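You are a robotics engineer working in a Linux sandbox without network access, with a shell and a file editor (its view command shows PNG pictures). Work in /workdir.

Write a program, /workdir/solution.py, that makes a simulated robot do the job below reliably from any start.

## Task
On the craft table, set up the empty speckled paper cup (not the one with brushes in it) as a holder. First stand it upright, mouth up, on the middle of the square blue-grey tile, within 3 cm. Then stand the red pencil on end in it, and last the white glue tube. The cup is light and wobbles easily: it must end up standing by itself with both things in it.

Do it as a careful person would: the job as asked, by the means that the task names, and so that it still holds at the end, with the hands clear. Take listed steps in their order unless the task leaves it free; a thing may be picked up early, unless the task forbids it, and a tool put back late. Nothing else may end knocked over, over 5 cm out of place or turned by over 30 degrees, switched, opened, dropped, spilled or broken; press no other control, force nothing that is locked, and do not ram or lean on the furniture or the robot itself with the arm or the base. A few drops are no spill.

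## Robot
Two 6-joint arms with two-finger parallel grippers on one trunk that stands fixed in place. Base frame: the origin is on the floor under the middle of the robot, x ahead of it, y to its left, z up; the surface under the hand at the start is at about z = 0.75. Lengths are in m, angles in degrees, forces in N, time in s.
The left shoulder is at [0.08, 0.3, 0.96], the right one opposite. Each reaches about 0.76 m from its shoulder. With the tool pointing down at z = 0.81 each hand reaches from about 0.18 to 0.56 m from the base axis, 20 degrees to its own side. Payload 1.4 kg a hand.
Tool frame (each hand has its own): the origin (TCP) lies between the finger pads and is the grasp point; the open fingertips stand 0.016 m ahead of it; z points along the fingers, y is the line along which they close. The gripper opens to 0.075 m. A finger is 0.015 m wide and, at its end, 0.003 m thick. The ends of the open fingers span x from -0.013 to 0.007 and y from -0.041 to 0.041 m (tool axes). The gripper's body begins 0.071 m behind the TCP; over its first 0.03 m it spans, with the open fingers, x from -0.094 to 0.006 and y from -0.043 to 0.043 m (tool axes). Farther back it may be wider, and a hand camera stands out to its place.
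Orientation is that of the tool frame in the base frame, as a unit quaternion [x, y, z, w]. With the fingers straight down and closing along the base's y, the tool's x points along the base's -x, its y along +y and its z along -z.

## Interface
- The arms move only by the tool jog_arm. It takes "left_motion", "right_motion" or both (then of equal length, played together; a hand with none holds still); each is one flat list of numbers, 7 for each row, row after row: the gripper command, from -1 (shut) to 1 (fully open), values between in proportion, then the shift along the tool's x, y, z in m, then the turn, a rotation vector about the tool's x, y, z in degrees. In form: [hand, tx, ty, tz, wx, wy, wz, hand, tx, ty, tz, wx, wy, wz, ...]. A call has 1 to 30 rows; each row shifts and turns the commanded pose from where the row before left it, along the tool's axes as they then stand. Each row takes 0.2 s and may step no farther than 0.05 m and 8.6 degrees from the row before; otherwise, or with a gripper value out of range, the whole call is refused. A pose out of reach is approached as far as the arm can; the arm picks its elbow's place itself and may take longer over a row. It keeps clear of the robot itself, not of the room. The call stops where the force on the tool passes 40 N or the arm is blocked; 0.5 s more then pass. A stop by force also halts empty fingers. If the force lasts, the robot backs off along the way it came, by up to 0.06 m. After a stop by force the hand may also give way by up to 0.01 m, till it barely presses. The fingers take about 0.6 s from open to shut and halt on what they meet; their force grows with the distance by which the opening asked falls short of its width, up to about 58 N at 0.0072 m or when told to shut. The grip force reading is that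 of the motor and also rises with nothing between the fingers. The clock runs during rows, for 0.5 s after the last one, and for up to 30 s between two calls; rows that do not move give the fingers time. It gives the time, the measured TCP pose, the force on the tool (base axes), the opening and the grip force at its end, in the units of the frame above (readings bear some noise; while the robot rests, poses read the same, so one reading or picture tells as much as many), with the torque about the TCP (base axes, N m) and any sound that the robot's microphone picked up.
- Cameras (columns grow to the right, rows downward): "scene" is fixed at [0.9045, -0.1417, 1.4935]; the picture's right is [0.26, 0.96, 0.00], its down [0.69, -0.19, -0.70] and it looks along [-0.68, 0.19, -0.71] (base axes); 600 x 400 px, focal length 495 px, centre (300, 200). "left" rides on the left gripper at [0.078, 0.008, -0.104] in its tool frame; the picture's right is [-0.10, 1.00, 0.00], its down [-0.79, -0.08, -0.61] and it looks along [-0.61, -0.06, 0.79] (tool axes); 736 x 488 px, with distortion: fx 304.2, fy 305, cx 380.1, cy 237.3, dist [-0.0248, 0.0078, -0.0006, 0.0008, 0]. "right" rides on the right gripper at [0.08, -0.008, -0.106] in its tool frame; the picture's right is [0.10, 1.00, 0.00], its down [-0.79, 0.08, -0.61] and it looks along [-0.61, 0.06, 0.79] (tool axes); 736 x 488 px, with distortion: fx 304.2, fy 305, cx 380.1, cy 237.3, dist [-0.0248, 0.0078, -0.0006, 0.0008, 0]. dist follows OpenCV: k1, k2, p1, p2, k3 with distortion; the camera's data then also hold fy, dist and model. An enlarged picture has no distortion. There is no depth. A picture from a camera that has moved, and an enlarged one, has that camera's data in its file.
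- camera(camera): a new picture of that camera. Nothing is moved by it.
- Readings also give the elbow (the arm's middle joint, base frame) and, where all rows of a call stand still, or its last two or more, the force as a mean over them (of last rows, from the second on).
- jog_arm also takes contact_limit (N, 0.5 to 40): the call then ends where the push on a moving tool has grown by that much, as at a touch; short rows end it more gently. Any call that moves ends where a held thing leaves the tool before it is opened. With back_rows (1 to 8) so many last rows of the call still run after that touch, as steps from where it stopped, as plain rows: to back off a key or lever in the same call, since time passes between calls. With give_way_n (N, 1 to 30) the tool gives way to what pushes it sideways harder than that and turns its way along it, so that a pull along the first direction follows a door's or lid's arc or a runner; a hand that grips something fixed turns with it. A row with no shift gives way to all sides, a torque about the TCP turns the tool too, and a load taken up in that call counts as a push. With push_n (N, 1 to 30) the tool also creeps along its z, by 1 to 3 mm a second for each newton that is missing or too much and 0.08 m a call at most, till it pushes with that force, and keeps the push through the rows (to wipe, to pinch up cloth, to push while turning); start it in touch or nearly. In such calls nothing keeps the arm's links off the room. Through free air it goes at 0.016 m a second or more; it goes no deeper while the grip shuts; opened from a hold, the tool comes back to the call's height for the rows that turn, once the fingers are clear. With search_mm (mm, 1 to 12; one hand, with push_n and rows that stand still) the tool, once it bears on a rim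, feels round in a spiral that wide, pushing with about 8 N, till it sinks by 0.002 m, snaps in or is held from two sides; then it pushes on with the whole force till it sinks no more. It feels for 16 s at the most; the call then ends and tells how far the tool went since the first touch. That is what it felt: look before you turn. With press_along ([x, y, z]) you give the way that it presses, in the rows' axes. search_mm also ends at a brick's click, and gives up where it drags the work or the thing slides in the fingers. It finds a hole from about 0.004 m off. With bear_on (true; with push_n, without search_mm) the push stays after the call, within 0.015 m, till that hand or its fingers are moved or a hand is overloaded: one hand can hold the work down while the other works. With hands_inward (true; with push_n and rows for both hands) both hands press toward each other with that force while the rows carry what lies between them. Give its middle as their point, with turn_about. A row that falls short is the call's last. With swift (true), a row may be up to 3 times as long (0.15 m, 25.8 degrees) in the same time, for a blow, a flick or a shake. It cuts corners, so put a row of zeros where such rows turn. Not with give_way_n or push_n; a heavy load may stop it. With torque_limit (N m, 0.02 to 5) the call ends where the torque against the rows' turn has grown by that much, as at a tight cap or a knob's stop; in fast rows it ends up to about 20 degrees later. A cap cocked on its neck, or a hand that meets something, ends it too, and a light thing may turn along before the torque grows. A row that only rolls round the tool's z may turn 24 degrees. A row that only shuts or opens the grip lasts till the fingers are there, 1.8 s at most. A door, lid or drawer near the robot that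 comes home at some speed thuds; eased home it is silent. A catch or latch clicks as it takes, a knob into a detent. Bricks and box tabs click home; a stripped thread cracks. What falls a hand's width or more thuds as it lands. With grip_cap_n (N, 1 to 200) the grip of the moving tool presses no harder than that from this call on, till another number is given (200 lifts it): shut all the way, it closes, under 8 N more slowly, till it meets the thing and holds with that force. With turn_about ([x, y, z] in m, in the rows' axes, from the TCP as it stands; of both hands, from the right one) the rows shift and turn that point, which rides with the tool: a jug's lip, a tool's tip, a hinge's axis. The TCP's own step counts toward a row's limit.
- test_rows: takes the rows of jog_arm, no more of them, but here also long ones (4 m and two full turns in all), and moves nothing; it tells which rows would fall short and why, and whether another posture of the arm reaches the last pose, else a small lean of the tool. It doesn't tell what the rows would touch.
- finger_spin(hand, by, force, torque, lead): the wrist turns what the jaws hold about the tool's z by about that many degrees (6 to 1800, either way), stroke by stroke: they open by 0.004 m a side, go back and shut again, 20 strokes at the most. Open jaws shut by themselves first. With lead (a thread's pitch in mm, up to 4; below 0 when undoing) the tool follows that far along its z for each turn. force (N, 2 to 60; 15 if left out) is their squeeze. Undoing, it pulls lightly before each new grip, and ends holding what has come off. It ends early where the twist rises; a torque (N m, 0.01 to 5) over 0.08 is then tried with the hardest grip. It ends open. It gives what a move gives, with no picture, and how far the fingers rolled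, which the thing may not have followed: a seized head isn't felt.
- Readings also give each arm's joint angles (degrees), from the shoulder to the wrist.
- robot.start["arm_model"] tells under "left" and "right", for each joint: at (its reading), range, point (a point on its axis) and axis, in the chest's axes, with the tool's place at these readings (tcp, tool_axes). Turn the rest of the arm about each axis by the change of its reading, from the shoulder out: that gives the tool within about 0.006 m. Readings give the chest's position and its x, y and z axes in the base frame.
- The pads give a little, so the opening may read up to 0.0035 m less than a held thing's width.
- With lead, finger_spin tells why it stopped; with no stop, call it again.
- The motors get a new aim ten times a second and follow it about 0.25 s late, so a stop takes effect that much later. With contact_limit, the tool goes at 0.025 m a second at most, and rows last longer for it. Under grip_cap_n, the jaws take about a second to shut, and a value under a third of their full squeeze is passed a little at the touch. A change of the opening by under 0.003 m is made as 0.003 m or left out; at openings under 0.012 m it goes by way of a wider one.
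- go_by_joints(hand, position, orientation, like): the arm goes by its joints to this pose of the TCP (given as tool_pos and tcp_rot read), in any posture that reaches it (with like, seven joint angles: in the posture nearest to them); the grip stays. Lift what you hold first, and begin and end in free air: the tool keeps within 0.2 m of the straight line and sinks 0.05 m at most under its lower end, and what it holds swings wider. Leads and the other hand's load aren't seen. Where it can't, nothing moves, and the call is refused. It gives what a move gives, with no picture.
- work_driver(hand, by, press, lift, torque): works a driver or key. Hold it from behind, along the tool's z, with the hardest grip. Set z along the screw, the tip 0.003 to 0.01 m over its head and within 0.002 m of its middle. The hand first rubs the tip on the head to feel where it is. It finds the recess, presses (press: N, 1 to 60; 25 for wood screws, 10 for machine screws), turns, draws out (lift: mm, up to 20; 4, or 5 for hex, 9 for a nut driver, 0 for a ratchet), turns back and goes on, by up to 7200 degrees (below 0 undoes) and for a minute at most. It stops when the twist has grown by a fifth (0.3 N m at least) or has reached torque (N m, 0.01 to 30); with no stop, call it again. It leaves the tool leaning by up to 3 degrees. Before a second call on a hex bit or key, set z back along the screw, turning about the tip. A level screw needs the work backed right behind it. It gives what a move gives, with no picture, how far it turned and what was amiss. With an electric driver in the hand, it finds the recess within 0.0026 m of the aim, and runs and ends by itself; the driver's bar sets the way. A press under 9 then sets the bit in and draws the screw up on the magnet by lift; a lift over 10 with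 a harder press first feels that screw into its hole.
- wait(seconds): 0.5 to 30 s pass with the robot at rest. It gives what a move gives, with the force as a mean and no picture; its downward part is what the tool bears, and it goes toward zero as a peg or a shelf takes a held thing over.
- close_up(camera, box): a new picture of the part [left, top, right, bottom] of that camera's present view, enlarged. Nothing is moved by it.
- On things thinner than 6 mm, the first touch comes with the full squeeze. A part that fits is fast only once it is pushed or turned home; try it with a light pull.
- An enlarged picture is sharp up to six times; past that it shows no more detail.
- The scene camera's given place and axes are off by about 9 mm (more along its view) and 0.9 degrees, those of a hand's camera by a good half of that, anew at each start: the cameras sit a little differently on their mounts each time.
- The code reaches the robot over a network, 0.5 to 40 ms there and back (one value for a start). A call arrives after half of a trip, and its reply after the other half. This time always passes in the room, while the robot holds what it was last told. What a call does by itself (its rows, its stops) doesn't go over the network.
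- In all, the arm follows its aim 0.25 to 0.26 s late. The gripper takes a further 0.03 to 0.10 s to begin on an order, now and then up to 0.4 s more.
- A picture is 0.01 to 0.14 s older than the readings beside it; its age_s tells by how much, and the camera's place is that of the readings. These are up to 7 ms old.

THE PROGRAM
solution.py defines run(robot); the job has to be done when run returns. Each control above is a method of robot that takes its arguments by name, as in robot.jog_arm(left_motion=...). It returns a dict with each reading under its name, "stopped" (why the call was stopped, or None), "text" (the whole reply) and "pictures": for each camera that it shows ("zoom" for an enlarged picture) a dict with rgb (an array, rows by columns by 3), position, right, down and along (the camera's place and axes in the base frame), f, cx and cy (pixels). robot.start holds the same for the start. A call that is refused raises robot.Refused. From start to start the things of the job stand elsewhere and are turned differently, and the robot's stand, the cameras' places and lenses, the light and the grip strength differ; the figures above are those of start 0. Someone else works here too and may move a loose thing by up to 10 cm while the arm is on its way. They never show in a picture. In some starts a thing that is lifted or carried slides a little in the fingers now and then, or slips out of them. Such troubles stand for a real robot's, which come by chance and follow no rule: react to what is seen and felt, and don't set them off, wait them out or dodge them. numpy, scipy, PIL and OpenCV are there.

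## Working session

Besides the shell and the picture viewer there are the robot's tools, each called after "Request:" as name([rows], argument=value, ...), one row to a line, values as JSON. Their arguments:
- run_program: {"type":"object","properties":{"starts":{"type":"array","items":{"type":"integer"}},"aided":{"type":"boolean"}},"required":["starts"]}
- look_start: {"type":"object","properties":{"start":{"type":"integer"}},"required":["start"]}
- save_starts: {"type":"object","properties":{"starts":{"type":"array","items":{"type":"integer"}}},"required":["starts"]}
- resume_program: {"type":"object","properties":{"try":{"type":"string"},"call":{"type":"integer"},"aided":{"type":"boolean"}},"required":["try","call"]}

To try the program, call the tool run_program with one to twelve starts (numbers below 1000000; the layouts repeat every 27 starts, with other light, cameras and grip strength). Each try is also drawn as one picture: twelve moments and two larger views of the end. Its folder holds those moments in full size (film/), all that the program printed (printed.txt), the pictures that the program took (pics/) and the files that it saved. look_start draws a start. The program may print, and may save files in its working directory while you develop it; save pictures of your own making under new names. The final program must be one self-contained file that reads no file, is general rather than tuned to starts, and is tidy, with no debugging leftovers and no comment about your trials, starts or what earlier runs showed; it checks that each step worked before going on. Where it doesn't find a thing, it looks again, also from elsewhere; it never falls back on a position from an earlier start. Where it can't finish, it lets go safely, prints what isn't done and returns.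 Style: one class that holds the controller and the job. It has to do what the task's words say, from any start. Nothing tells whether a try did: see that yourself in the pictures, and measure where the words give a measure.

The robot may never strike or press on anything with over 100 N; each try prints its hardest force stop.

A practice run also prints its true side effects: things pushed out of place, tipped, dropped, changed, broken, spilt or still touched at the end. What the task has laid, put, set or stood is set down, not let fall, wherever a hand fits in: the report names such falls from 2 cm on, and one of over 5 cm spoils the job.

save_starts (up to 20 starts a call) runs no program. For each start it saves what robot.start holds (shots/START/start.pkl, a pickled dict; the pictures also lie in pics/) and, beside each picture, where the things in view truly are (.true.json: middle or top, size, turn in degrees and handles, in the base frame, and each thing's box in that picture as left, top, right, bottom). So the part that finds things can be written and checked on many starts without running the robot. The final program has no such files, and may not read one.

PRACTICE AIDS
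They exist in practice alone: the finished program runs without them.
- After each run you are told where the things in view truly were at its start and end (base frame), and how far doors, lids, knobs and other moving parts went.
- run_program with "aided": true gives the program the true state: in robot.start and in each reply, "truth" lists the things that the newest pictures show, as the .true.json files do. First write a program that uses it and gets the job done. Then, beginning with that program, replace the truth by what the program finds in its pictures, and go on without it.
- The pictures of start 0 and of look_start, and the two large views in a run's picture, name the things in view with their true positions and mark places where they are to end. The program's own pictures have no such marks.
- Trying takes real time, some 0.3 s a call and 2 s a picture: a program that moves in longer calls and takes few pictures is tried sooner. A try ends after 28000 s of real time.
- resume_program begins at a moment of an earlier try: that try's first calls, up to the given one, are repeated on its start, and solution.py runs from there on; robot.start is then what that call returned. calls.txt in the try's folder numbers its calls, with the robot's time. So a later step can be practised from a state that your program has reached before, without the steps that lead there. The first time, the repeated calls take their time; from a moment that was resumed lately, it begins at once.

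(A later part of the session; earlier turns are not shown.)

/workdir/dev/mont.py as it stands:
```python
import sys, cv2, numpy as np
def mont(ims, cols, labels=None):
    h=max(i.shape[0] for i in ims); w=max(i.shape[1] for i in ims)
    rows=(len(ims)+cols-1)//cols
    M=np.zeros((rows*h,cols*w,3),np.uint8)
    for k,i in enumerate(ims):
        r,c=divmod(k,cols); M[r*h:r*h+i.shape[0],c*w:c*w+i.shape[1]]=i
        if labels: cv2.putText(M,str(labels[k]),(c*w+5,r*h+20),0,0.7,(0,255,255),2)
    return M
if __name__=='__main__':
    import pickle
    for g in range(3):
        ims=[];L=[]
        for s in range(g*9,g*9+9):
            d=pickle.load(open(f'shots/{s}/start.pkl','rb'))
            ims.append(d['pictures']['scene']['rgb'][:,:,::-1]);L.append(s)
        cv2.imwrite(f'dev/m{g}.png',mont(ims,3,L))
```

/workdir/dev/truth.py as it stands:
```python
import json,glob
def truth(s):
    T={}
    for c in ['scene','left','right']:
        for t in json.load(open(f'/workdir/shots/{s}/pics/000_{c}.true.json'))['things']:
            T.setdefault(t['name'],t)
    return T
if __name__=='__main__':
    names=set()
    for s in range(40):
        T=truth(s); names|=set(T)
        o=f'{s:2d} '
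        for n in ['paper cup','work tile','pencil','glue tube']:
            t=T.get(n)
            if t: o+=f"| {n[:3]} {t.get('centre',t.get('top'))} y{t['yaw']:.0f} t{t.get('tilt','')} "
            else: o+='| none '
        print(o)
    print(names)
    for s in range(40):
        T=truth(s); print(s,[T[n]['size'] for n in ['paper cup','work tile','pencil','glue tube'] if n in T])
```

```bash
cd /workdir; cat > dev/a.py <<'E'
import pickle,cv2,numpy as np,json,sys
sys.path.insert(0,'dev')
from mont import mont
from truth import truth
ims=[];L=[]
for s in [0,2,7,9,20,25]:
    d=pickle.load(open(f'shots/{s}/start.pkl','rb'))
    for c in ['right','left']:
        ims.append(d['pictures'][c]['rgb'][:,:,::-1]);L.append(f'{s}{c}')
cv2.imwrite('dev/m0.png',mont(ims[:6],2,L))
cv2.imwrite('dev/m1.png',mont(ims[6:],2,L[6:]))
for s in range(0,27):
    d=pickle.load(open(f'shots/{s}/start.pkl','rb'))
    p=d['pictures']['scene']
    print(s,p['position'],p['f'],d['left_tool_pos'],d['right_tool_pos'],d['chest position'],d['pictures']['left']['f'],d['pictures']['left']['cx'],d['pictures']['left']['rgb'].shape, p['rgb'].shape)
T=truth(0)
for k,v in T.items(): print(v)
for s in range(27):
  T=truth(s)
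  for k in ['glue cap','clay star bead','star key clasp','acrylic clay roller']:
    if k in T: print(s,T[k])
E
python3 dev/a.py
```

```text
0 [ 0.9045 -0.1417  1.4935] 494.6 [0.3937, 0.2997, 0.8875] [0.3973, -0.2995, 0.8843] [0.0001, -0.0, 0.96] 304.2 380.1 (488, 736, 3) (400, 600, 3)
1 [ 0.9217 -0.1545  1.4877] 529.8 [0.394, 0.3032, 0.8895] [0.3962, -0.3004, 0.8841] [0.0001, 0.0002, 0.9602] 304.2 380.1 (488, 736, 3) (400, 600, 3)
2 [ 0.9182 -0.2709  1.4218] 535.7 [0.3973, 0.297, 0.8856] [0.397, -0.3023, 0.8847] [-0.0, -0.0, 0.96] 304.2 380.1 (488, 736, 3) (400, 600, 3)
3 [1.1217 0.4485 1.7091] 549.5 [0.3961, 0.3029, 0.8885] [0.3969, -0.2997, 0.8844] [0.0001, -0.0001, 0.96] 304.2 380.1 (488, 736, 3) (400, 600, 3)
4 [0.9415 0.2352 1.5324] 503.3 [0.3979, 0.3006, 0.8853] [0.3975, -0.2998, 0.8843] [-0.0, 0.0, 0.96] 304.2 380.1 (488, 736, 3) (400, 600, 3)
5 [ 1.3983 -0.0672  1.5989] 549.5 [0.3942, 0.301, 0.8899] [0.3963, -0.3001, 0.8841] [-0.0001, -0.0, 0.96] 304.2 380.1 (488, 736, 3) (400, 600, 3)
6 [ 1.2188 -0.0293  1.6327] 549.5 [0.3975, 0.2993, 0.886] [0.3988, -0.2991, 0.8846] [0.0002, 0.0001, 0.96] 304.2 380.1 (488, 736, 3) (400, 600, 3)
7 [1.0232 0.0183 1.4438] 521.0 [0.3974, 0.2996, 0.8855] [0.3974, -0.3019, 0.8844] [-0.0001, 0.0002, 0.96] 304.2 380.1 (488, 736, 3) (400, 600, 3)
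8 [0.7228 0.3771 1.5813] 483.3 [0.397, 0.2995, 0.8856] [0.398, -0.303, 0.8846] [0.0002, 0.0, 0.9599] 304.2 380.1 (488, 736, 3) (400, 600, 3)
9 [ 0.9478 -0.416   1.4099] 549.5 [0.3992, 0.2973, 0.8848] [0.3963, -0.3018, 0.8846] [-0.0001, -0.0001, 0.96] 304.2 380.1 (488, 736, 3) (400, 600, 3)
10 [0.8503 0.5607 1.8145] 549.5 [0.3969, 0.3003, 0.8853] [0.3961, -0.2996, 0.8842] [-0.0, 0.0001, 0.9599] 304.2 380.1 (488, 736, 3) (400, 600, 3)
11 [ 0.9408 -0.1201  1.5514] 538.4 [0.3978, 0.2982, 0.885] [0.3969, -0.3, 0.8841] [-0.0001, -0.0, 0.9602] 304.2 380.1 (488, 736, 3) (400, 600, 3)
12 [1.0317 0.1829 1.351 ] 525.6 [0.3975, 0.3027, 0.8855] [0.3966, -0.3025, 0.8846] [0.0, -0.0, 0.96] 304.2 380.1 (488, 736, 3) (400, 600, 3)
13 [0.8885 0.3657 1.4111] 527.3 [0.3978, 0.2984, 0.8859] [0.3975, -0.3004, 0.8842] [0.0, -0.0003, 0.96] 304.2 380.1 (488, 736, 3) (400, 600, 3)
14 [ 0.2354 -0.4199  1.5923] 412.6 [0.3976, 0.3029, 0.8858] [0.3974, -0.3033, 0.8849] [0.0003, 0.0, 0.96] 304.2 380.1 (488, 736, 3) (400, 600, 3)
15 [ 1.0876 -0.0404  1.8596] 549.5 [0.3982, 0.2995, 0.8856] [0.3976, -0.2998, 0.8844] [-0.0, 0.0, 0.9601] 304.2 380.1 (488, 736, 3) (400, 600, 3)
16 [ 1.0203 -0.0062  1.4426] 525.0 [0.3987, 0.3028, 0.8855] [0.3958, -0.3031, 0.8844] [0.0, 0.0002, 0.9599] 304.2 380.1 (488, 736, 3) (400, 600, 3)
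17 [ 0.9941 -0.0202  1.4252] 527.3 [0.3965, 0.3025, 0.886] [0.3973, -0.3024, 0.8845] [-0.0001, 0.0, 0.96] 304.2 380.1 (488, 736, 3) (400, 600, 3)
18 [0.9739 0.1358 1.5019] 480.3 [0.3975, 0.2977, 0.885] [0.3988, -0.3032, 0.8846] [0.0, -0.0001, 0.96] 304.2 380.1 (488, 736, 3) (400, 600, 3)
19 [ 1.228  -0.3078  1.8109] 549.5 [0.3967, 0.2999, 0.8841] [0.3981, -0.3035, 0.8835] [0.0001, 0.0001, 0.96] 304.2 380.1 (488, 736, 3) (400, 600, 3)
20 [0.9867 0.0585 1.4784] 546.2 [0.3977, 0.3005, 0.8854] [0.3963, -0.303, 0.8843] [0.0, -0.0001, 0.96] 304.2 380.1 (488, 736, 3) (400, 600, 3)
21 [1.2764 0.2481 1.6432] 549.5 [0.3987, 0.2996, 0.8849] [0.3941, -0.301, 0.8845] [0.0, 0.0, 0.9599] 304.2 380.1 (488, 736, 3) (400, 600, 3)
22 [0.9984 0.244  1.4922] 460.6 [0.3976, 0.2976, 0.8849] [0.3967, -0.2994, 0.8844] [0.0001, 0.0, 0.9598] 304.2 380.1 (488, 736, 3) (400, 600, 3)
23 [ 1.0951 -0.0417  1.8382] 549.5 [0.3957, 0.3002, 0.8871] [0.3973, -0.2997, 0.8844] [-0.0001, -0.0001, 0.9599] 304.2 380.1 (488, 736, 3) (400, 600, 3)
24 [ 0.8779 -0.4007  1.3882] 505.7 [0.3988, 0.3009, 0.8855] [0.396, -0.3013, 0.8847] [0.0001, -0.0001, 0.96] 304.2 380.1 (488, 736, 3) (400, 600, 3)
25 [0.9051 0.1528 1.4549] 548.8 [0.397, 0.303, 0.8859] [0.3983, -0.3011, 0.8848] [0.0, -0.0001, 0.96] 304.2 380.1 (488, 736, 3) (400, 600, 3)
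26 [ 0.7698 -0.4237  1.5246] 549.5 [0.3927, 0.2995, 0.8893] [0.3989, -0.2999, 0.8844] [-0.0, 0.0001, 0.96] 304.2 380.1 (488, 736, 3) (400, 600, 3)
{'name': 'paper cup', 'centre': [0.552, 0.018, 0.806], 'size': [0.083, 0.083, 0.113], 'yaw': -90.0, 'tilt': 0, 'foot_top_z': [0.75, 0.863], 'box': [312, 291, 371, 370]}
{'name': 'work tile', 'top': [0.305, 0.085, 0.756], 'size': [0.14, 0.14], 'yaw': 94.0}
{'name': 'pencil', 'centre': [0.509, 0.137, 0.754], 'size': [0.172, 0.008, 0.008], 'yaw': 155.0, 'tilt': 0, 'foot_top_z': [0.75, 0.758], 'box': [392, 271, 398, 359]}
{'name': 'glue tube', 'centre': [0.391, -0.147, 0.756], 'size': [0.024, 0.017, 0.112], 'yaw': -86.0, 'tilt': 86, 'foot_top_z': [0.743, 0.769], 'box': [210, 268, 231, 312]}
{'name': 'clay cat charm', 'centre': [0.41, -0.29, 0.757], 'size': [0.067, 0.063, 0.007], 'yaw': -90.0, 'tilt': 0, 'foot_top_z': [0.754, 0.761], 'box': [119, 305, 161, 341]}
{'name': 'charm clasp', 'centre': [0.407, -0.287, 0.752], 'moves': 'turns', 'axis': [0.54, -0.84, 0.0], 'pivot': [0.409, -0.273, 0.752], 'now': 0.0, 'shut_open': [0.0, 360.0]}
{'name': 'unpainted heart', 'centre': [0.384, 0.3, 0.754], 'size': [0.04, 0.034, 0.007], 'yaw': -80.0, 'tilt': 0, 'foot_top_z': [0.75, 0.757], 'box': [439, 234, 459, 250]}
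{'name': 'yellow swivel ring', 'centre': [0.405, -0.267, 0.752], 'moves': 'turns', 'axis': [0.0, 0.0, 1.0], 'pivot': [0.408, -0.259, 0.752], 'now': -0.0, 'shut_open': [-100.0, 100.0]}
{'name': 'bear key charm', 'centre': [0.396, -0.217, 0.754], 'size': [0.051, 0.038, 0.008], 'yaw': -90.0, 'tilt': 0, 'foot_top_z': [0.75, 0.758], 'box': [169, 294, 199, 317]}
{'name': 'mobile phone', 'centre': [0.327, -0.349, 0.755], 'size': [0.076, 0.152, 0.01], 'yaw': -83.0, 'tilt': 0, 'foot_top_z': [0.75, 0.76], 'box': [83, 288, 133, 330]}
{'name': 'unpainted bear', 'centre': [0.321, 0.26, 0.754], 'size': [0.045, 0.037, 0.007], 'yaw': -75.0, 'tilt': 0, 'foot_top_z': [0.75, 0.757], 'box': [404, 213, 428, 232]}
{'name': 'phone side button', 'centre': [0.362, -0.384, 0.755], 'handles': [[0.362, -0.385, 0.755]], 'moves': 'slides', 'axis': [-0.12, 0.99, 0.0], 'now': -0.0, 'shut_open': [0.0, 0.001]}
{'name': 'case snap tab', 'centre': [0.52, -0.202, 0.817], 'handles': [[0.52, -0.205, 0.821]], 'moves': 'turns', 'axis': [-0.97, 0.25, 0.0], 'pivot': [0.522, -0.197, 0.812], 'now': -0.0, 'shut_open': [0.0, 25.0], 'box': [191, 343, 200, 353]}
{'name': 'findings case', 'centre': [0.516, -0.289, 0.758], 'size': [0.105, 0.069, 0.017], 'yaw': -15.0, 'tilt': 0, 'foot_top_z': [0.75, 0.767], 'box': [115, 343, 172, 400]}
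1 {'name': 'clay star bead', 'centre': [0.462, -0.166, 0.754], 'size': [0.016, 0.017, 0.007], 'yaw': -91.0, 'tilt': 0, 'foot_top_z': [0.75, 0.757], 'box': [199, 323, 208, 333]}
1 {'name': 'acrylic clay roller', 'centre': [0.41, 0.443, 0.762], 'size': [0.025, 0.2, 0.025], 'yaw': -87.0, 'tilt': 9, 'foot_top_z': [0.748, 0.777], 'box': [495, 192, 567, 267]}
2 {'name': 'clay star bead', 'centre': [0.462, -0.166, 0.754], 'size': [0.016, 0.017, 0.007], 'yaw': -91.0, 'tilt': 0, 'foot_top_z': [0.75, 0.757], 'box': [218, 342, 229, 352]}
2 {'name': 'acrylic clay roller', 'centre': [0.41, 0.443, 0.762], 'size': [0.025, 0.2, 0.025], 'yaw': -87.0, 'tilt': 9, 'foot_top_z': [0.748, 0.777], 'box': [479, 178, 564, 239]}
3 {'name': 'clay star bead', 'centre': [0.462, -0.166, 0.754], 'size': [0.016, 0.017, 0.007], 'yaw': -91.0, 'tilt': 0, 'foot_top_z': [0.75, 0.757]}
3 {'name': 'acrylic clay roller', 'centre': [0.41, 0.443, 0.762], 'size': [0.025, 0.2, 0.025], 'yaw': -87.0, 'tilt': 9, 'foot_top_z': [0.748, 0.777], 'box': [465, 284, 505, 369]}
5 {'name': 'clay star bead', 'centre': [0.462, -0.166, 0.754], 'size': [0.016, 0.017, 0.007], 'yaw': -91.0, 'tilt': 0, 'foot_top_z': [0.75, 0.757]}
5 {'name': 'acrylic clay roller', 'centre': [0.41, 0.443, 0.762], 'size': [0.025, 0.2, 0.025], 'yaw': -87.0, 'tilt': 9, 'foot_top_z': [0.748, 0.777], 'box': [452, 221, 495, 279]}
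7 {'name': 'glue cap', 'centre': [0.542, -0.194, 0.759], 'size': [0.01, 0.009, 0.022], 'yaw': -86.0, 'tilt': 86, 'foot_top_z': [0.754, 0.765], 'box': [183, 301, 191, 315]}
7 {'name': 'clay star bead', 'centre': [0.512, -0.216, 0.754], 'size': [0.016, 0.017, 0.007], 'yaw': -91.0, 'tilt': 0, 'foot_top_z': [0.75, 0.757], 'box': [174, 290, 183, 299]}
7 {'name': 'star key clasp', 'centre': [0.511, -0.152, 0.752], 'size': [0.024, 0.022, 0.003], 'yaw': -90.0, 'tilt': 0, 'foot_top_z': [0.75, 0.753], 'box': [210, 292, 224, 303]}
7 {'name': 'acrylic clay roller', 'centre': [0.46, 0.393, 0.762], 'size': [0.025, 0.2, 0.025], 'yaw': -87.0, 'tilt': 9, 'foot_top_z': [0.748, 0.777], 'box': [526, 240, 583, 345]}
8 {'name': 'clay star bead', 'centre': [0.462, -0.166, 0.754], 'size': [0.016, 0.017, 0.007], 'yaw': -91.0, 'tilt': 0, 'foot_top_z': [0.75, 0.757]}
8 {'name': 'acrylic clay roller', 'centre': [0.41, 0.443, 0.762], 'size': [0.025, 0.2, 0.025], 'yaw': -87.0, 'tilt': 9, 'foot_top_z': [0.748, 0.777], 'box': [480, 369, 519, 400]}
9 {'name': 'clay star bead', 'centre': [0.462, -0.166, 0.754], 'size': [0.016, 0.017, 0.007], 'yaw': -91.0, 'tilt': 0, 'foot_top_z': [0.75, 0.757], 'box': [217, 345, 227, 354]}
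9 {'name': 'acrylic clay roller', 'centre': [0.41, 0.443, 0.762], 'size': [0.025, 0.2, 0.025], 'yaw': -87.0, 'tilt': 9, 'foot_top_z': [0.748, 0.777], 'box': [408, 159, 495, 207]}
10 {'name': 'glue cap', 'centre': [0.492, -0.194, 0.759], 'size': [0.01, 0.009, 0.022], 'yaw': -86.0, 'tilt': 86, 'foot_top_z': [0.754, 0.765], 'box': [210, 201, 220, 208]}
10 {'name': 'clay star bead', 'centre': [0.462, -0.216, 0.754], 'size': [0.016, 0.017, 0.007], 'yaw': -91.0, 'tilt': 0, 'foot_top_z': [0.75, 0.757]}
10 {'name': 'acrylic clay roller', 'centre': [0.41, 0.393, 0.762], 'size': [0.025, 0.2, 0.025], 'yaw': -87.0, 'tilt': 9, 'foot_top_z': [0.748, 0.777], 'box': [381, 334, 457, 400]}
11 {'name': 'clay star bead', 'centre': [0.462, -0.166, 0.754], 'size': [0.016, 0.017, 0.007], 'yaw': -91.0, 'tilt': 0, 'foot_top_z': [0.75, 0.757], 'box': [199, 304, 208, 312]}
11 {'name': 'acrylic clay roller', 'centre': [0.41, 0.443, 0.762], 'size': [0.025, 0.2, 0.025], 'yaw': -87.0, 'tilt': 9, 'foot_top_z': [0.748, 0.777], 'box': [491, 182, 553, 251]}
12 {'name': 'clay star bead', 'centre': [0.462, -0.166, 0.754], 'size': [0.016, 0.017, 0.007], 'yaw': -91.0, 'tilt': 0, 'foot_top_z': [0.75, 0.757], 'box': [180, 287, 189, 295]}
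12 {'name': 'acrylic clay roller', 'centre': [0.41, 0.443, 0.762], 'size': [0.025, 0.2, 0.025], 'yaw': -87.0, 'tilt': 9, 'foot_top_z': [0.748, 0.777], 'box': [560, 279, 600, 389]}
13 {'name': 'glue cap', 'centre': [0.492, -0.194, 0.759], 'size': [0.01, 0.009, 0.022], 'yaw': -86.0, 'tilt': 86, 'foot_top_z': [0.754, 0.765], 'box': [171, 240, 184, 251]}
13 {'name': 'clay star bead', 'centre': [0.462, -0.216, 0.754], 'size': [0.016, 0.017, 0.007], 'yaw': -91.0, 'tilt': 0, 'foot_top_z': [0.75, 0.757], 'box': [178, 230, 186, 237]}
13 {'name': 'acrylic clay roller', 'centre': [0.41, 0.393, 0.762], 'size': [0.025, 0.2, 0.025], 'yaw': -87.0, 'tilt': 9, 'foot_top_z': [0.748, 0.777], 'box': [522, 344, 561, 400]}
14 {'name': 'star key clasp', 'centre': [0.4, -0.449, 0.752], 'size': [0.028, 0.028, 0.003], 'yaw': -90.0, 'tilt': 0, 'foot_top_z': [0.75, 0.753]}
15 {'name': 'glue cap', 'centre': [0.542, -0.144, 0.759], 'size': [0.01, 0.009, 0.022], 'yaw': -86.0, 'tilt': 86, 'foot_top_z': [0.754, 0.765], 'box': [232, 285, 237, 295]}
15 {'name': 'clay star bead', 'centre': [0.512, -0.166, 0.754], 'size': [0.016, 0.017, 0.007], 'yaw': -91.0, 'tilt': 0, 'foot_top_z': [0.75, 0.757]}
15 {'name': 'star key clasp', 'centre': [0.45, -0.499, 0.752], 'size': [0.028, 0.028, 0.003], 'yaw': -90.0, 'tilt': 0, 'foot_top_z': [0.75, 0.753], 'box': [69, 259, 85, 270]}
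15 {'name': 'acrylic clay roller', 'centre': [0.46, 0.443, 0.762], 'size': [0.025, 0.2, 0.025], 'yaw': -87.0, 'tilt': 9, 'foot_top_z': [0.748, 0.777], 'box': [470, 207, 505, 284]}
16 {'name': 'glue cap', 'centre': [0.492, -0.194, 0.759], 'size': [0.01, 0.009, 0.022], 'yaw': -86.0, 'tilt': 86, 'foot_top_z': [0.754, 0.765], 'box': [168, 301, 175, 314]}
16 {'name': 'clay star bead', 'centre': [0.462, -0.216, 0.754], 'size': [0.016, 0.017, 0.007], 'yaw': -91.0, 'tilt': 0, 'foot_top_z': [0.75, 0.757], 'box': [157, 292, 166, 300]}
16 {'name': 'acrylic clay roller', 'centre': [0.41, 0.393, 0.762], 'size': [0.025, 0.2, 0.025], 'yaw': -87.0, 'tilt': 9, 'foot_top_z': [0.748, 0.777], 'box': [488, 221, 546, 311]}
17 {'name': 'clay star bead', 'centre': [0.462, -0.166, 0.754], 'size': [0.016, 0.017, 0.007], 'yaw': -91.0, 'tilt': 0, 'foot_top_z': [0.75, 0.757], 'box': [196, 295, 206, 304]}
17 {'name': 'acrylic clay roller', 'centre': [0.41, 0.443, 0.762], 'size': [0.025, 0.2, 0.025], 'yaw': -87.0, 'tilt': 9, 'foot_top_z': [0.748, 0.777], 'box': [529, 211, 600, 305]}
19 {'name': 'glue cap', 'centre': [0.542, -0.144, 0.759], 'size': [0.01, 0.009, 0.022], 'yaw': -86.0, 'tilt': 86, 'foot_top_z': [0.754, 0.765], 'box': [236, 283, 243, 292]}
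19 {'name': 'star key clasp', 'centre': [0.45, -0.499, 0.752], 'size': [0.028, 0.028, 0.003], 'yaw': -90.0, 'tilt': 0, 'foot_top_z': [0.75, 0.753], 'box': [64, 307, 80, 321]}
19 {'name': 'acrylic clay roller', 'centre': [0.46, 0.443, 0.762], 'size': [0.025, 0.2, 0.025], 'yaw': -87.0, 'tilt': 9, 'foot_top_z': [0.748, 0.777], 'box': [413, 161, 467, 216]}
20 {'name': 'star key clasp', 'centre': [0.4, -0.449, 0.752], 'size': [0.028, 0.028, 0.003], 'yaw': -90.0, 'tilt': 0, 'foot_top_z': [0.75, 0.753], 'box': [0, 259, 19, 272]}
21 {'name': 'glue cap', 'centre': [0.542, -0.144, 0.759], 'size': [0.01, 0.009, 0.022], 'yaw': -86.0, 'tilt': 86, 'foot_top_z': [0.754, 0.765], 'box': [212, 264, 219, 274]}
21 {'name': 'clay star bead', 'centre': [0.512, -0.166, 0.754], 'size': [0.016, 0.017, 0.007], 'yaw': -91.0, 'tilt': 0, 'foot_top_z': [0.75, 0.757]}
21 {'name': 'star key clasp', 'centre': [0.45, -0.499, 0.752], 'size': [0.028, 0.028, 0.003], 'yaw': -90.0, 'tilt': 0, 'foot_top_z': [0.75, 0.753], 'box': [84, 213, 99, 221]}
21 {'name': 'acrylic clay roller', 'centre': [0.46, 0.443, 0.762], 'size': [0.025, 0.2, 0.025], 'yaw': -87.0, 'tilt': 9, 'foot_top_z': [0.748, 0.777], 'box': [483, 257, 500, 335]}
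22 {'name': 'glue cap', 'centre': [0.542, -0.194, 0.759], 'size': [0.01, 0.009, 0.022], 'yaw': -86.0, 'tilt': 86, 'foot_top_z': [0.754, 0.765], 'box': [199, 218, 208, 228]}
22 {'name': 'clay star bead', 'centre': [0.512, -0.216, 0.754], 'size': [0.016, 0.017, 0.007], 'yaw': -91.0, 'tilt': 0, 'foot_top_z': [0.75, 0.757]}
22 {'name': 'star key clasp', 'centre': [0.511, -0.152, 0.752], 'size': [0.024, 0.022, 0.003], 'yaw': -90.0, 'tilt': 0, 'foot_top_z': [0.75, 0.753], 'box': [224, 217, 234, 227]}
22 {'name': 'acrylic clay roller', 'centre': [0.46, 0.393, 0.762], 'size': [0.025, 0.2, 0.025], 'yaw': -87.0, 'tilt': 9, 'foot_top_z': [0.748, 0.777], 'box': [493, 253, 521, 354]}
23 {'name': 'glue cap', 'centre': [0.492, -0.194, 0.759], 'size': [0.01, 0.009, 0.022], 'yaw': -86.0, 'tilt': 86, 'foot_top_z': [0.754, 0.765], 'box': [212, 283, 217, 294]}
23 {'name': 'clay star bead', 'centre': [0.462, -0.216, 0.754], 'size': [0.016, 0.017, 0.007], 'yaw': -91.0, 'tilt': 0, 'foot_top_z': [0.75, 0.757]}
23 {'name': 'acrylic clay roller', 'centre': [0.41, 0.393, 0.762], 'size': [0.025, 0.2, 0.025], 'yaw': -87.0, 'tilt': 9, 'foot_top_z': [0.748, 0.777], 'box': [461, 221, 493, 285]}
24 {'name': 'glue cap', 'centre': [0.492, -0.194, 0.759], 'size': [0.01, 0.009, 0.022], 'yaw': -86.0, 'tilt': 86, 'foot_top_z': [0.754, 0.765], 'box': [228, 358, 242, 372]}
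24 {'name': 'clay star bead', 'centre': [0.462, -0.216, 0.754], 'size': [0.016, 0.017, 0.007], 'yaw': -91.0, 'tilt': 0, 'foot_top_z': [0.75, 0.757], 'box': [206, 358, 217, 368]}
24 {'name': 'acrylic clay roller', 'centre': [0.41, 0.393, 0.762], 'size': [0.025, 0.2, 0.025], 'yaw': -87.0, 'tilt': 9, 'foot_top_z': [0.748, 0.777], 'box': [405, 154, 494, 204]}
```

View /workdir/dev/m0.png

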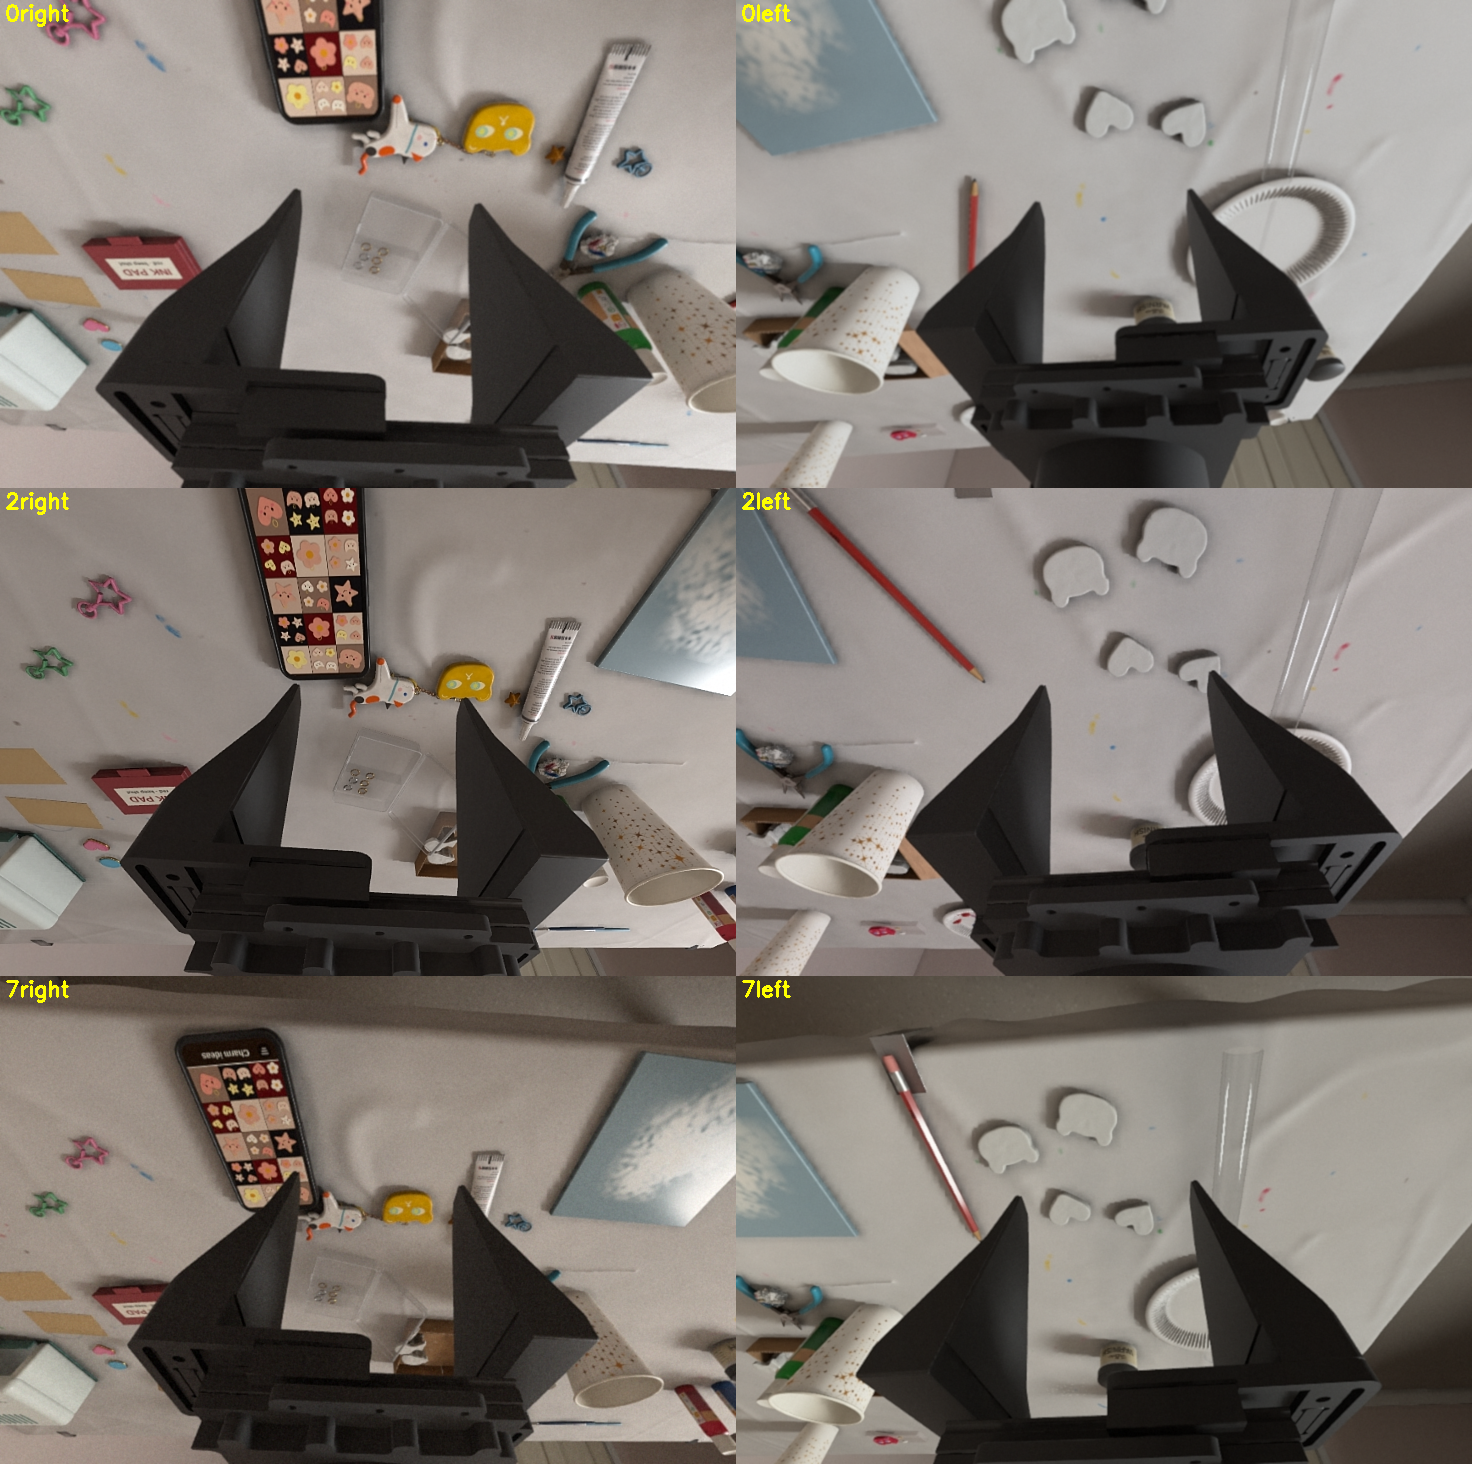

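```bash
cd /workdir; cat > dev/kin.py <<'E'
import numpy as np, pickle
from scipy.spatial.transform import Rotation as Rot
from scipy.optimize import least_squares
class Kin:
    def __init__(s,start,hand):
        m=start['arm_model'][hand]; u=[0,1,3,4,5,6]
        s.at=np.radians(np.array(m['at'])[u]); s.rng=np.radians(np.array(m['range'])[u])
        c=np.array(start['chest position'])
        s.pt=np.array(m['point'])[u]+c; s.ax=np.array(m['axis'])[u]; s.ax/=np.linalg.norm(s.ax,axis=1)[:,None]
        s.tcp=np.array(m['tcp'])+c; s.R=np.array(m['tool_axes']).T
        s.R=Rot.from_matrix(s.R).as_matrix()
    def fk(s,q,full=False):
        R=np.eye(3);t=np.zeros(3);P=[];A=[]
        for i in range(6):
            P.append(R@s.pt[i]+t);A.append(R@s.ax[i])
            Ri=Rot.from_rotvec(s.ax[i]*(q[i]-s.at[i])).as_matrix()
            t=t+R@(s.pt[i]-Ri@s.pt[i]); R=R@Ri
        if full: return R@s.tcp+t,R@s.R,np.array(P),np.array(A)
        return R@s.tcp+t,R@s.R
    def ik(s,p,R,q0=None):
        q=(s.at if q0 is None else q0).copy()
        for it in range(80):
            pp,RR,P,A=s.fk(q,True)
            e=np.r_[p-pp,0.2*Rot.from_matrix(R@RR.T).as_rotvec()]
            if np.linalg.norm(e)<2e-4: break
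            J=np.vstack([np.cross(A,pp-P).T,0.2*A.T])
            dq=np.linalg.solve(J.T@J+2e-4*np.eye(6),J.T@e)
            dq*=min(1,0.3/np.abs(dq).max())
            q=np.clip(q+dq,s.rng[:,0],s.rng[:,1])
        return q,np.linalg.norm(e)
def pose(head,tilt,roll=0):
    return (Rot.from_euler('z',head,degrees=True)*Rot.from_euler('y',180-tilt,degrees=True)*Rot.from_euler('z',roll,degrees=True)).as_matrix()
E
cat > dev/a.py <<'E'
import sys; sys.path.insert(0,'dev')
from kin import *
np.set_printoptions(precision=3,suppress=True,linewidth=150)
d=pickle.load(open('shots/0/start.pkl','rb'))
K={h:Kin(d,h) for h in ['left','right']}
print(pose(0,0),K['left'].R)
def tr(h,p,tilts,dh=0):
    p=np.array(p); sh=K[h].pt[0]; head=np.degrees(np.arctan2(p[1]-sh[1],p[0]-sh[0]))+dh
    o=[]
    for t in tilts:
        q,e=K[h].ik(p,pose(head,t))
        o.append(f'{t}:'+(str(np.degrees(q).round().astype(int)[1:4]) if e<1e-3 else 'X'))
    print(h,p,round(head),' '.join(o))
T=[-30,-15,0,15,25,35,45,60,75,90]
for p in [(0.552,0.11,0.85),(0.602,0.06,0.85),(0.652,0.01,0.85),(0.72,-0.05,0.85),(0.305,0.125,0.86),(0.32,0.06,0.86),(0.47,0.04,0.86),(0.42,-0.01,0.86)]: tr('left',p,T)
print('pencil')
for p in [(0.68,0.16,0.755),(0.62,0.22,0.755),(0.55,0.14,0.755),(0.5,0.15,0.755),(0.4,0.19,0.755),(0.33,0.12,0.755)]: tr('left',p,T)
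print('insert')
for p in [(0.305,0.085,0.91),(0.305,0.085,1.03),(0.47,0.0,0.91),(0.47,0.0,1.03),(0.42,-.05,1.03)]: tr('left',p,T)
for p in [(0.305,0.085,0.85),(0.305,0.085,0.97),(0.36,-0.05,0.85),(0.47,0.0,0.97)]: tr('right',p,T)
print('tube')
for p in [(0.41,-0.147,0.757),(0.46,-0.097,0.757),(0.51,-0.147,0.757),(0.51,-0.197,0.757)]:
    tr('right',p,T,-15)
E
python3 dev/a.py
```

```text
[[-1.  0.  0.]
 [ 0.  1.  0.]
 [-0.  0. -1.]] [[-1.     0.008 -0.014]
 [ 0.008  1.     0.007]
 [ 0.014  0.007 -1.   ]]
left [0.552 0.11  0.85 ] -21 -30:X -15:X 0:X 15:[63 37 65] 25:[49 66 40] 35:[40 85 20] 45:[35 99  1] 60:[ 32 116 -28] 75:[ 37 126 -58] 90:[ 48 129 -88]
left [0.602 0.06  0.85 ] -24 -30:X -15:X 0:X 15:X 25:X 35:[57 54 34] 45:[48 75 11] 60:[ 43  96 -19] 75:[ 45 108 -48] 90:[ 54 112 -76]
left [0.652 0.01  0.85 ] -26 -30:X -15:X 0:X 15:X 25:X 35:X 45:[70 34 31] 60:[57 70 -6] 75:[ 56  86 -36] 90:[ 62  91 -63]
left [ 0.72 -0.05  0.85] -28 -30:X -15:X 0:X 15:X 25:X 35:X 45:X 60:X 75:[ 79  37 -11] 90:[ 80  50 -40]
left [0.305 0.125 0.86 ] -36 -30:[50 74 87] -15:[35 91 69] 0:[ 21 107  51] 15:[  8 123  33] 25:[  0 134  21] 35:[ -7 144   7] 45:[-12 154  -7] 60:[-13 169 -36] 75:X 90:X
left [0.32 0.06 0.86] -43 -30:X -15:[47 70 78] 0:[32 91 57] 15:[ 19 110  36] 25:[ 11 122  22] 35:[  5 133   7] 45:[  1 144  -9] 60:[  0 158 -38] 75:[ 16 169 -80] 90:X
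left [0.47 0.04 0.86] -32 -30:X -15:X 0:X 15:[48 64 53] 25:[38 83 35] 35:[31 98 17] 45:[ 26 111  -2] 60:[ 24 127 -30] 75:[ 30 137 -62] 90:X
left [ 0.42 -0.01  0.86] -41 -30:X -15:X 0:X 15:[45 69 51] 25:[36 86 33] 35:[ 28 101  15] 45:[ 24 114  -3] 60:[ 22 129 -31] 75:[ 28 140 -63] 90:X
pencil
left [0.68  0.16  0.755] -13 -30:X -15:X 0:X 15:X 25:X 35:[83 25 37] 45:[68 59  8] 60:[ 64  80 -24] 75:[ 67  90 -52] 90:[ 76  89 -76]
left [0.62  0.22  0.755] -8 -30:X -15:X 0:X 15:X 25:[67 54 34] 35:[58 75 12] 45:[54 90 -8] 60:[ 53 105 -38] 75:[ 60 111 -66] 90:X
left [0.55  0.14  0.755] -18 -30:X -15:X 0:X 15:[63 59 43] 25:[54 79 22] 35:[48 94  2] 45:[ 46 106 -17] 60:[ 48 119 -47] 75:[ 56 125 -76] 90:X
left [0.5   0.15  0.755] -19 -30:X -15:X 0:[68 50 62] 15:[51 82 31] 25:[45 98 13] 35:[ 40 110  -6] 45:[ 39 121 -25] 60:[ 43 133 -56] 75:[ 55 137 -87] 90:X
left [0.4   0.19  0.755] -18 -30:[76 46 87] -15:[58 76 61] 0:[44 98 38] 15:[ 33 117  15] 25:[ 28 129  -2] 35:[ 26 139 -20] 45:[ 27 149 -40] 60:[ 39 158 -77] 75:X 90:X
left [0.33  0.12  0.755] -34 -30:[67 66 77] -15:[51 89 55] 0:[ 38 108  33] 15:[ 28 126  11] 25:[ 23 137  -6] 35:[ 21 147 -24] 45:[ 24 156 -45] 60:[ 41 165 -86] 75:X 90:X
insert
left [0.305 0.085 0.91 ] -41 -30:X -15:[38 75 83] 0:[23 93 64] 15:[  9 110  46] 25:[  1 121  33] 35:[ -7 132  20] 45:[-14 142   6] 60:[-20 157 -17] 75:[-15 171 -51] 90:X
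left [0.305 0.085 1.03 ] -41 -30:X -15:X 0:X 15:[ 9 83 73] 25:[-1 95 61] 35:[-10 107  49] 45:[-19 118  36] 60:[-30 134  16] 75:[-39 150  -6] 90:[-40 164 -34]
left [0.47 0.   0.91] -36 -30:X -15:X 0:X 15:[57 36 72] 25:[41 65 49] 35:[32 84 29] 45:[25 99 11] 60:[ 20 117 -17] 75:[ 22 130 -47] 90:[ 32 136 -79]
left [0.47 0.   1.03] -36 -30:X -15:X 0:X 15:X 25:X 35:[33 54 58] 45:[22 76 37] 60:[ 11 100   9] 75:[  7 117 -19] 90:[  9 130 -49]
left [ 0.42 -0.05  1.03] -44 -30:X -15:X 0:X 15:X 25:X 35:[31 57 56] 45:[20 78 37] 60:[ 10 101   9] 75:[  5 119 -19] 90:[  8 131 -50]
right [0.305 0.085 0.85 ] 58 -30:X -15:X 0:[60 45 76] 15:[41 78 46] 25:[32 94 29] 35:[ 26 108  11] 45:[ 22 120  -6] 60:[ 21 135 -36] 75:[ 29 144 -68] 90:X
right [0.305 0.085 0.97 ] 58 -30:X -15:X 0:X 15:[40 52 73] 25:[28 73 54] 35:[18 90 37] 45:[ 11 104  20] 60:[  4 122  -6] 75:[  3 137 -35] 90:[ 11 147 -68]
right [ 0.36 -0.05  0.85] 40 -30:X -15:[58 52 85] 0:[41 79 60] 15:[ 27 101  37] 25:[ 19 113  22] 35:[ 14 125   6] 45:[ 10 136 -11] 60:[ 10 151 -41] 75:[ 23 160 -78] 90:X
right [0.47 0.   0.97] 36 -30:X -15:X 0:X 15:X 25:[43 49 63] 35:[30 72 42] 45:[22 89 24] 60:[ 14 110  -4] 75:[ 13 125 -33] 90:[ 19 135 -64]
tube
right [ 0.41  -0.147  0.757] 9 -30:X -15:[62 66 66] 0:[48 90 42] 15:[ 37 110  19] 25:[ 31 122   3] 35:[ 29 132 -14] 45:[ 29 141 -34] 60:[ 38 151 -67] 75:X 90:X
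right [ 0.46  -0.097  0.757] 12 -30:X -15:X 0:[62 61 56] 15:[48 88 29] 25:[ 42 102  12] 35:[ 38 114  -6] 45:[ 37 124 -24] 60:[ 41 135 -55] 75:[ 54 139 -87] 90:X
right [ 0.51  -0.147  0.757] 4 -30:X -15:X 0:[71 44 65] 15:[54 78 34] 25:[46 93 16] 35:[ 42 106  -2] 45:[ 40 117 -21] 60:[ 44 128 -50] 75:[ 54 133 -81] 90:X
right [ 0.51  -0.197  0.757] -2 -30:X -15:X 0:[66 54 60] 15:[51 83 32] 25:[44 98 14] 35:[ 40 110  -4] 45:[ 38 121 -23] 60:[ 42 132 -53] 75:[ 54 136 -84] 90:X
```

```bash
cd /workdir; cat > dev/a.py <<'E'
import sys; sys.path.insert(0,'dev')
from kin import *
np.set_printoptions(precision=3,suppress=True,linewidth=150)
d=pickle.load(open('shots/0/start.pkl','rb'))
K={h:Kin(d,h) for h in ['left','right']}
rng=np.random.default_rng(0)
def reach(h,p,R):
    k=K[h]; p=np.array(p); best=-1
    a=np.arctan2(p[1]-k.pt[0][1],p[0]-k.pt[0][0])*k.ax[0][2]
    for q5,q6,q4 in [(90,0,30),(40,90,40),(140,-90,40),(40,-90,40),(140,90,40)]:
        q,e=k.ik(p,R,np.r_[a,np.radians([30,90,q4,q5,q6])])
        if e<1e-3: best=max(best,np.degrees(np.minimum(q-k.rng[:,0],k.rng[:,1]-q).min()))
    return best
for h,p in [('right',(0.42,0,0.87)),('right',(0.42,0,0.98)),('right',(0.305,0.085,0.98)),('right',(0.47,0,0.98))]:
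    print(h,p)
    print('     ',' '.join(f'{hd:4d}' for hd in range(-180,180,20)))
    for t in [-90,-75,-60,-45,-30,30,45,60,75,90]:
        print(f'{t:4d} ',' '.join((f'{m:4.0f}' if m>=0 else '   .') for m in [reach(h,p,pose(hd,t)) for hd in range(-180,180,20)]))
E
time python3 dev/a.py
```

```text
right (0.42, 0, 0.87)
      -180 -160 -140 -120 -100  -80  -60  -40  -20    0   20   40   60   80  100  120  140  160
 -90     .    .    .    .    .    .    .    .    .    .    .    .    .    .    .    .    .    .
 -75     .    .    .    .    .    .    .    .    .    .    .    .    .    .    .    .    .    .
 -60     .    .    .    .    .   10   15    .    .    .    .    .    .    .    .    .   16    9
 -45     .    .    .    .    .   12   22    .    .    .    .    .    .    .    .    .   22   11
 -30     .    .    .    .    .   10   23    .    .    .    .    .    .    .    .    .   24   10
  30     .    .    .    .    .    .    4   22   39   52   60   63   60   52   39   22    3    .
  45     .    .    .    .    .    .    .   22   46   56   63   60   63   56   46   21    .    .
  60     .    .    .    .    .    .    .   17   32   45   48   45   48   45   31   16    .    .
  75     .    .    .    .    .    .    .    .   17   36   31   27   31   35   17    .    .    .
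  90     .    .    .    .    .    .    .    .    8    3    .    .    .    4    7    .    .    .
right (0.42, 0, 0.98)
      -180 -160 -140 -120 -100  -80  -60  -40  -20    0   20   40   60   80  100  120  140  160
 -90     .    .    .    .    .    .    .    .    .    .    .    .    .    .    .    .    .    .
 -75     .    .    .    .    .    .    .    .    .    .    .    .    .    .    .    .    .    .
 -60     .    .    .    .    .   10    .    .    .    .    .    .    .    .    .    .    .    9
 -45     .    .    .    .    .   12    0    .    .    .    .    .    .    .    .    .    1   11
 -30     .    .    .    .    .   10    .    .    .    .    .    .    .    .    .    .    0   10
  30     .    .    .    .    .    .    .    .   14   28   36   39   36   28   14    .    .    .
  45     .    .    .    .    .    .    .    .   28   50   61   65   61   49   28    .    .    .
  60     .    .    .    .    .    .    .    .   32   45   60   57   60   45   31    .    .    .
  75     .    .    .    .    .    .    .    .   17   36   45   42   45   35   17    .    .    .
  90     .    .    .    .    .    .    .    .    8   28   24   23   24   28    7    .    .    .
right (0.305, 0.085, 0.98)
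      -180 -160 -140 -120 -100  -80  -60  -40  -20    0   20   40   60   80  100  120  140  160
 -90     .    .    .    .    .    .    .    .    .    .    .    .    .    .    .    .    .    .
 -75     .    .    .    .    .    .    8    .    .    .    .    .    .    .    .    .    .    .
 -60     6    .    .    .    .    .   16    .    .    .    .    .    .    .    .    .    .    6
 -45     9    .    .    .    .    .   16    .    .    .    .    .    .    .    .    .    .    7
 -30     8    .    .    .    .    .   14    .    .    .    .    .    .    .    .    .    .    6
  30     .    .    .    .    .    .    .    .    0   18   31   38   40   37   28   14    .    .
  45     .    .    .    .    .    .    .    .    3   32   52   63   66   61   48   26    .    .
  60     .    .    .    .    .    .    .    .    1   32   47   57   54   58   43   30    .    .
  75     .    .    .    .    .    .    .    .    .   18   38   42   39   43   32   15    .    .
  90     .    .    .    .    .    .    .    .    .   10   26   23   23   24   27    4    .    .
right (0.47, 0, 0.98)
      -180 -160 -140 -120 -100  -80  -60  -40  -20    0   20   40   60   80  100  120  140  160
 -90     .    .    .    .    .    .    .    .    .    .    .    .    .    .    .    .    .    .
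 -75     .    .    .    .    .    4    .    .    .    .    .    .    .    .    .    .    .    .
 -60     .    .    .    .    .   14    .    .    .    .    .    .    .    .    .    .    .    .
 -45     .    .    .    .    .   15    .    .    .    .    .    .    .    .    .    .    .    4
 -30     .    .    .    .    .   12    .    .    .    .    .    .    .    .    .    .    .    4
  30     .    .    .    .    .    .    .    .    4   23   31   33   29   17    .    .    .    .
  45     .    .    .    .    .    .    .    .   27   49   60   62   57   42   15    .    .    .
  60     .    .    .    .    .    .    .    .   34   49   69   67   62   43   30    .    .    .
  75     .    .    .    .    .    .    .    .   21   41   53   51   56   33   16    .    .    .
  90     .    .    .    .    .    .    .    .   13   30   27   26   28   28    5    .    .    .
real	0m29.145s
user	0m29.301s
sys	0m0.044s
```

```bash
cd /workdir; cat > solution.py <<'E'
import numpy as np, pickle, time
from scipy.spatial.transform import Rotation as Rot
def pose(head,tilt,roll=0):
    return (Rot.from_euler('z',head,degrees=True)*Rot.from_euler('y',180-tilt,degrees=True)*Rot.from_euler('z',roll,degrees=True))
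def run(robot):
    log=[]
    def show(tag,r,h):
        print(tag,'t',r.get('t'),r[h+'_tool_pos'],r[h+'_tcp_rot'],r[h+'_joint angles'],r[h+'_ft_force'],r['stopped'],list(r.get('pictures',{})))
    print([a for a in dir(robot) if not a.startswith('_')])
    r=robot.jog_arm(left_motion=[1,0,0,-0.03,0,0,0]); print(r['text']); print(r.keys()); show('up',r,'left')
    for i in range(3):
        r=robot.jog_arm(left_motion=[1,0,0,0,0,0,0]); show('zero',r,'left')
    for i in range(4):
        r=robot.jog_arm(left_motion=[1,0,0,-0.002,0,0,0]); show('2mm',r,'left')
    for i in range(4):
        r=robot.jog_arm(left_motion=[1,0,0.002,0,0,0,0]); show('2mm y',r,'left')
    r=robot.test_rows(left_motion=[1,-0.5,0,0,0,0,0]); print(r)
    tile=[t for t in robot.start['truth'] if t['name']=='work tile'][0] if isinstance(robot.start['truth'],list) else None
    print(tile)
    c=np.array(tile['top'])
    for h,sg in [('left',1),('right',-1)]:
        sh=np.array([0.06,0.3*sg,0])
        a=np.degrees(np.arctan2(c[1]-sh[1],c[0]-sh[0]))
        for dh,tilt,z,back in [(0,0,0.9,0.08),(0,0,0.86,0.05),(0,15,0.92,0.06),(30,10,0.9,0.06),(-30,10,0.9,0.06),(0,25,0.95,0.06),(0,-10,0.88,0.05),(60,10,0.9,0.05),(-60,10,0.9,0.05),(0,0,0.9,0.08)]:
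            hd=a+dh
            R=pose(hd,tilt)
            d=R.apply([0.0,0,1.0]); cam=R.apply([0.078,0,-0.104]); look=R.apply([-0.3,0,0.95])
            p=c-look*((z+cam[2]-c[2])/-look[2])-cam
            try:
                r=robot.go_by_joints(hand=h,position=p.tolist(),orientation=R.as_quat().tolist())
            except robot.Refused as e:
                print('refused',e); continue
            print('want',p.round(4),R.as_quat().round(3)); show('gbj',r,h)
            q=robot.camera(camera=h)
            log.append((h,p,R.as_quat(),{k:v for k,v in r.items() if k!='truth'},q['pictures'][h]))
        r=robot.go_by_joints(hand=h,position=[0.39,0.3*sg,0.92],orientation=[0,1,0,0])
    print(q['text'])
    pickle.dump(log,open('log.pkl','wb'))
E
```

```text
(no output)
```

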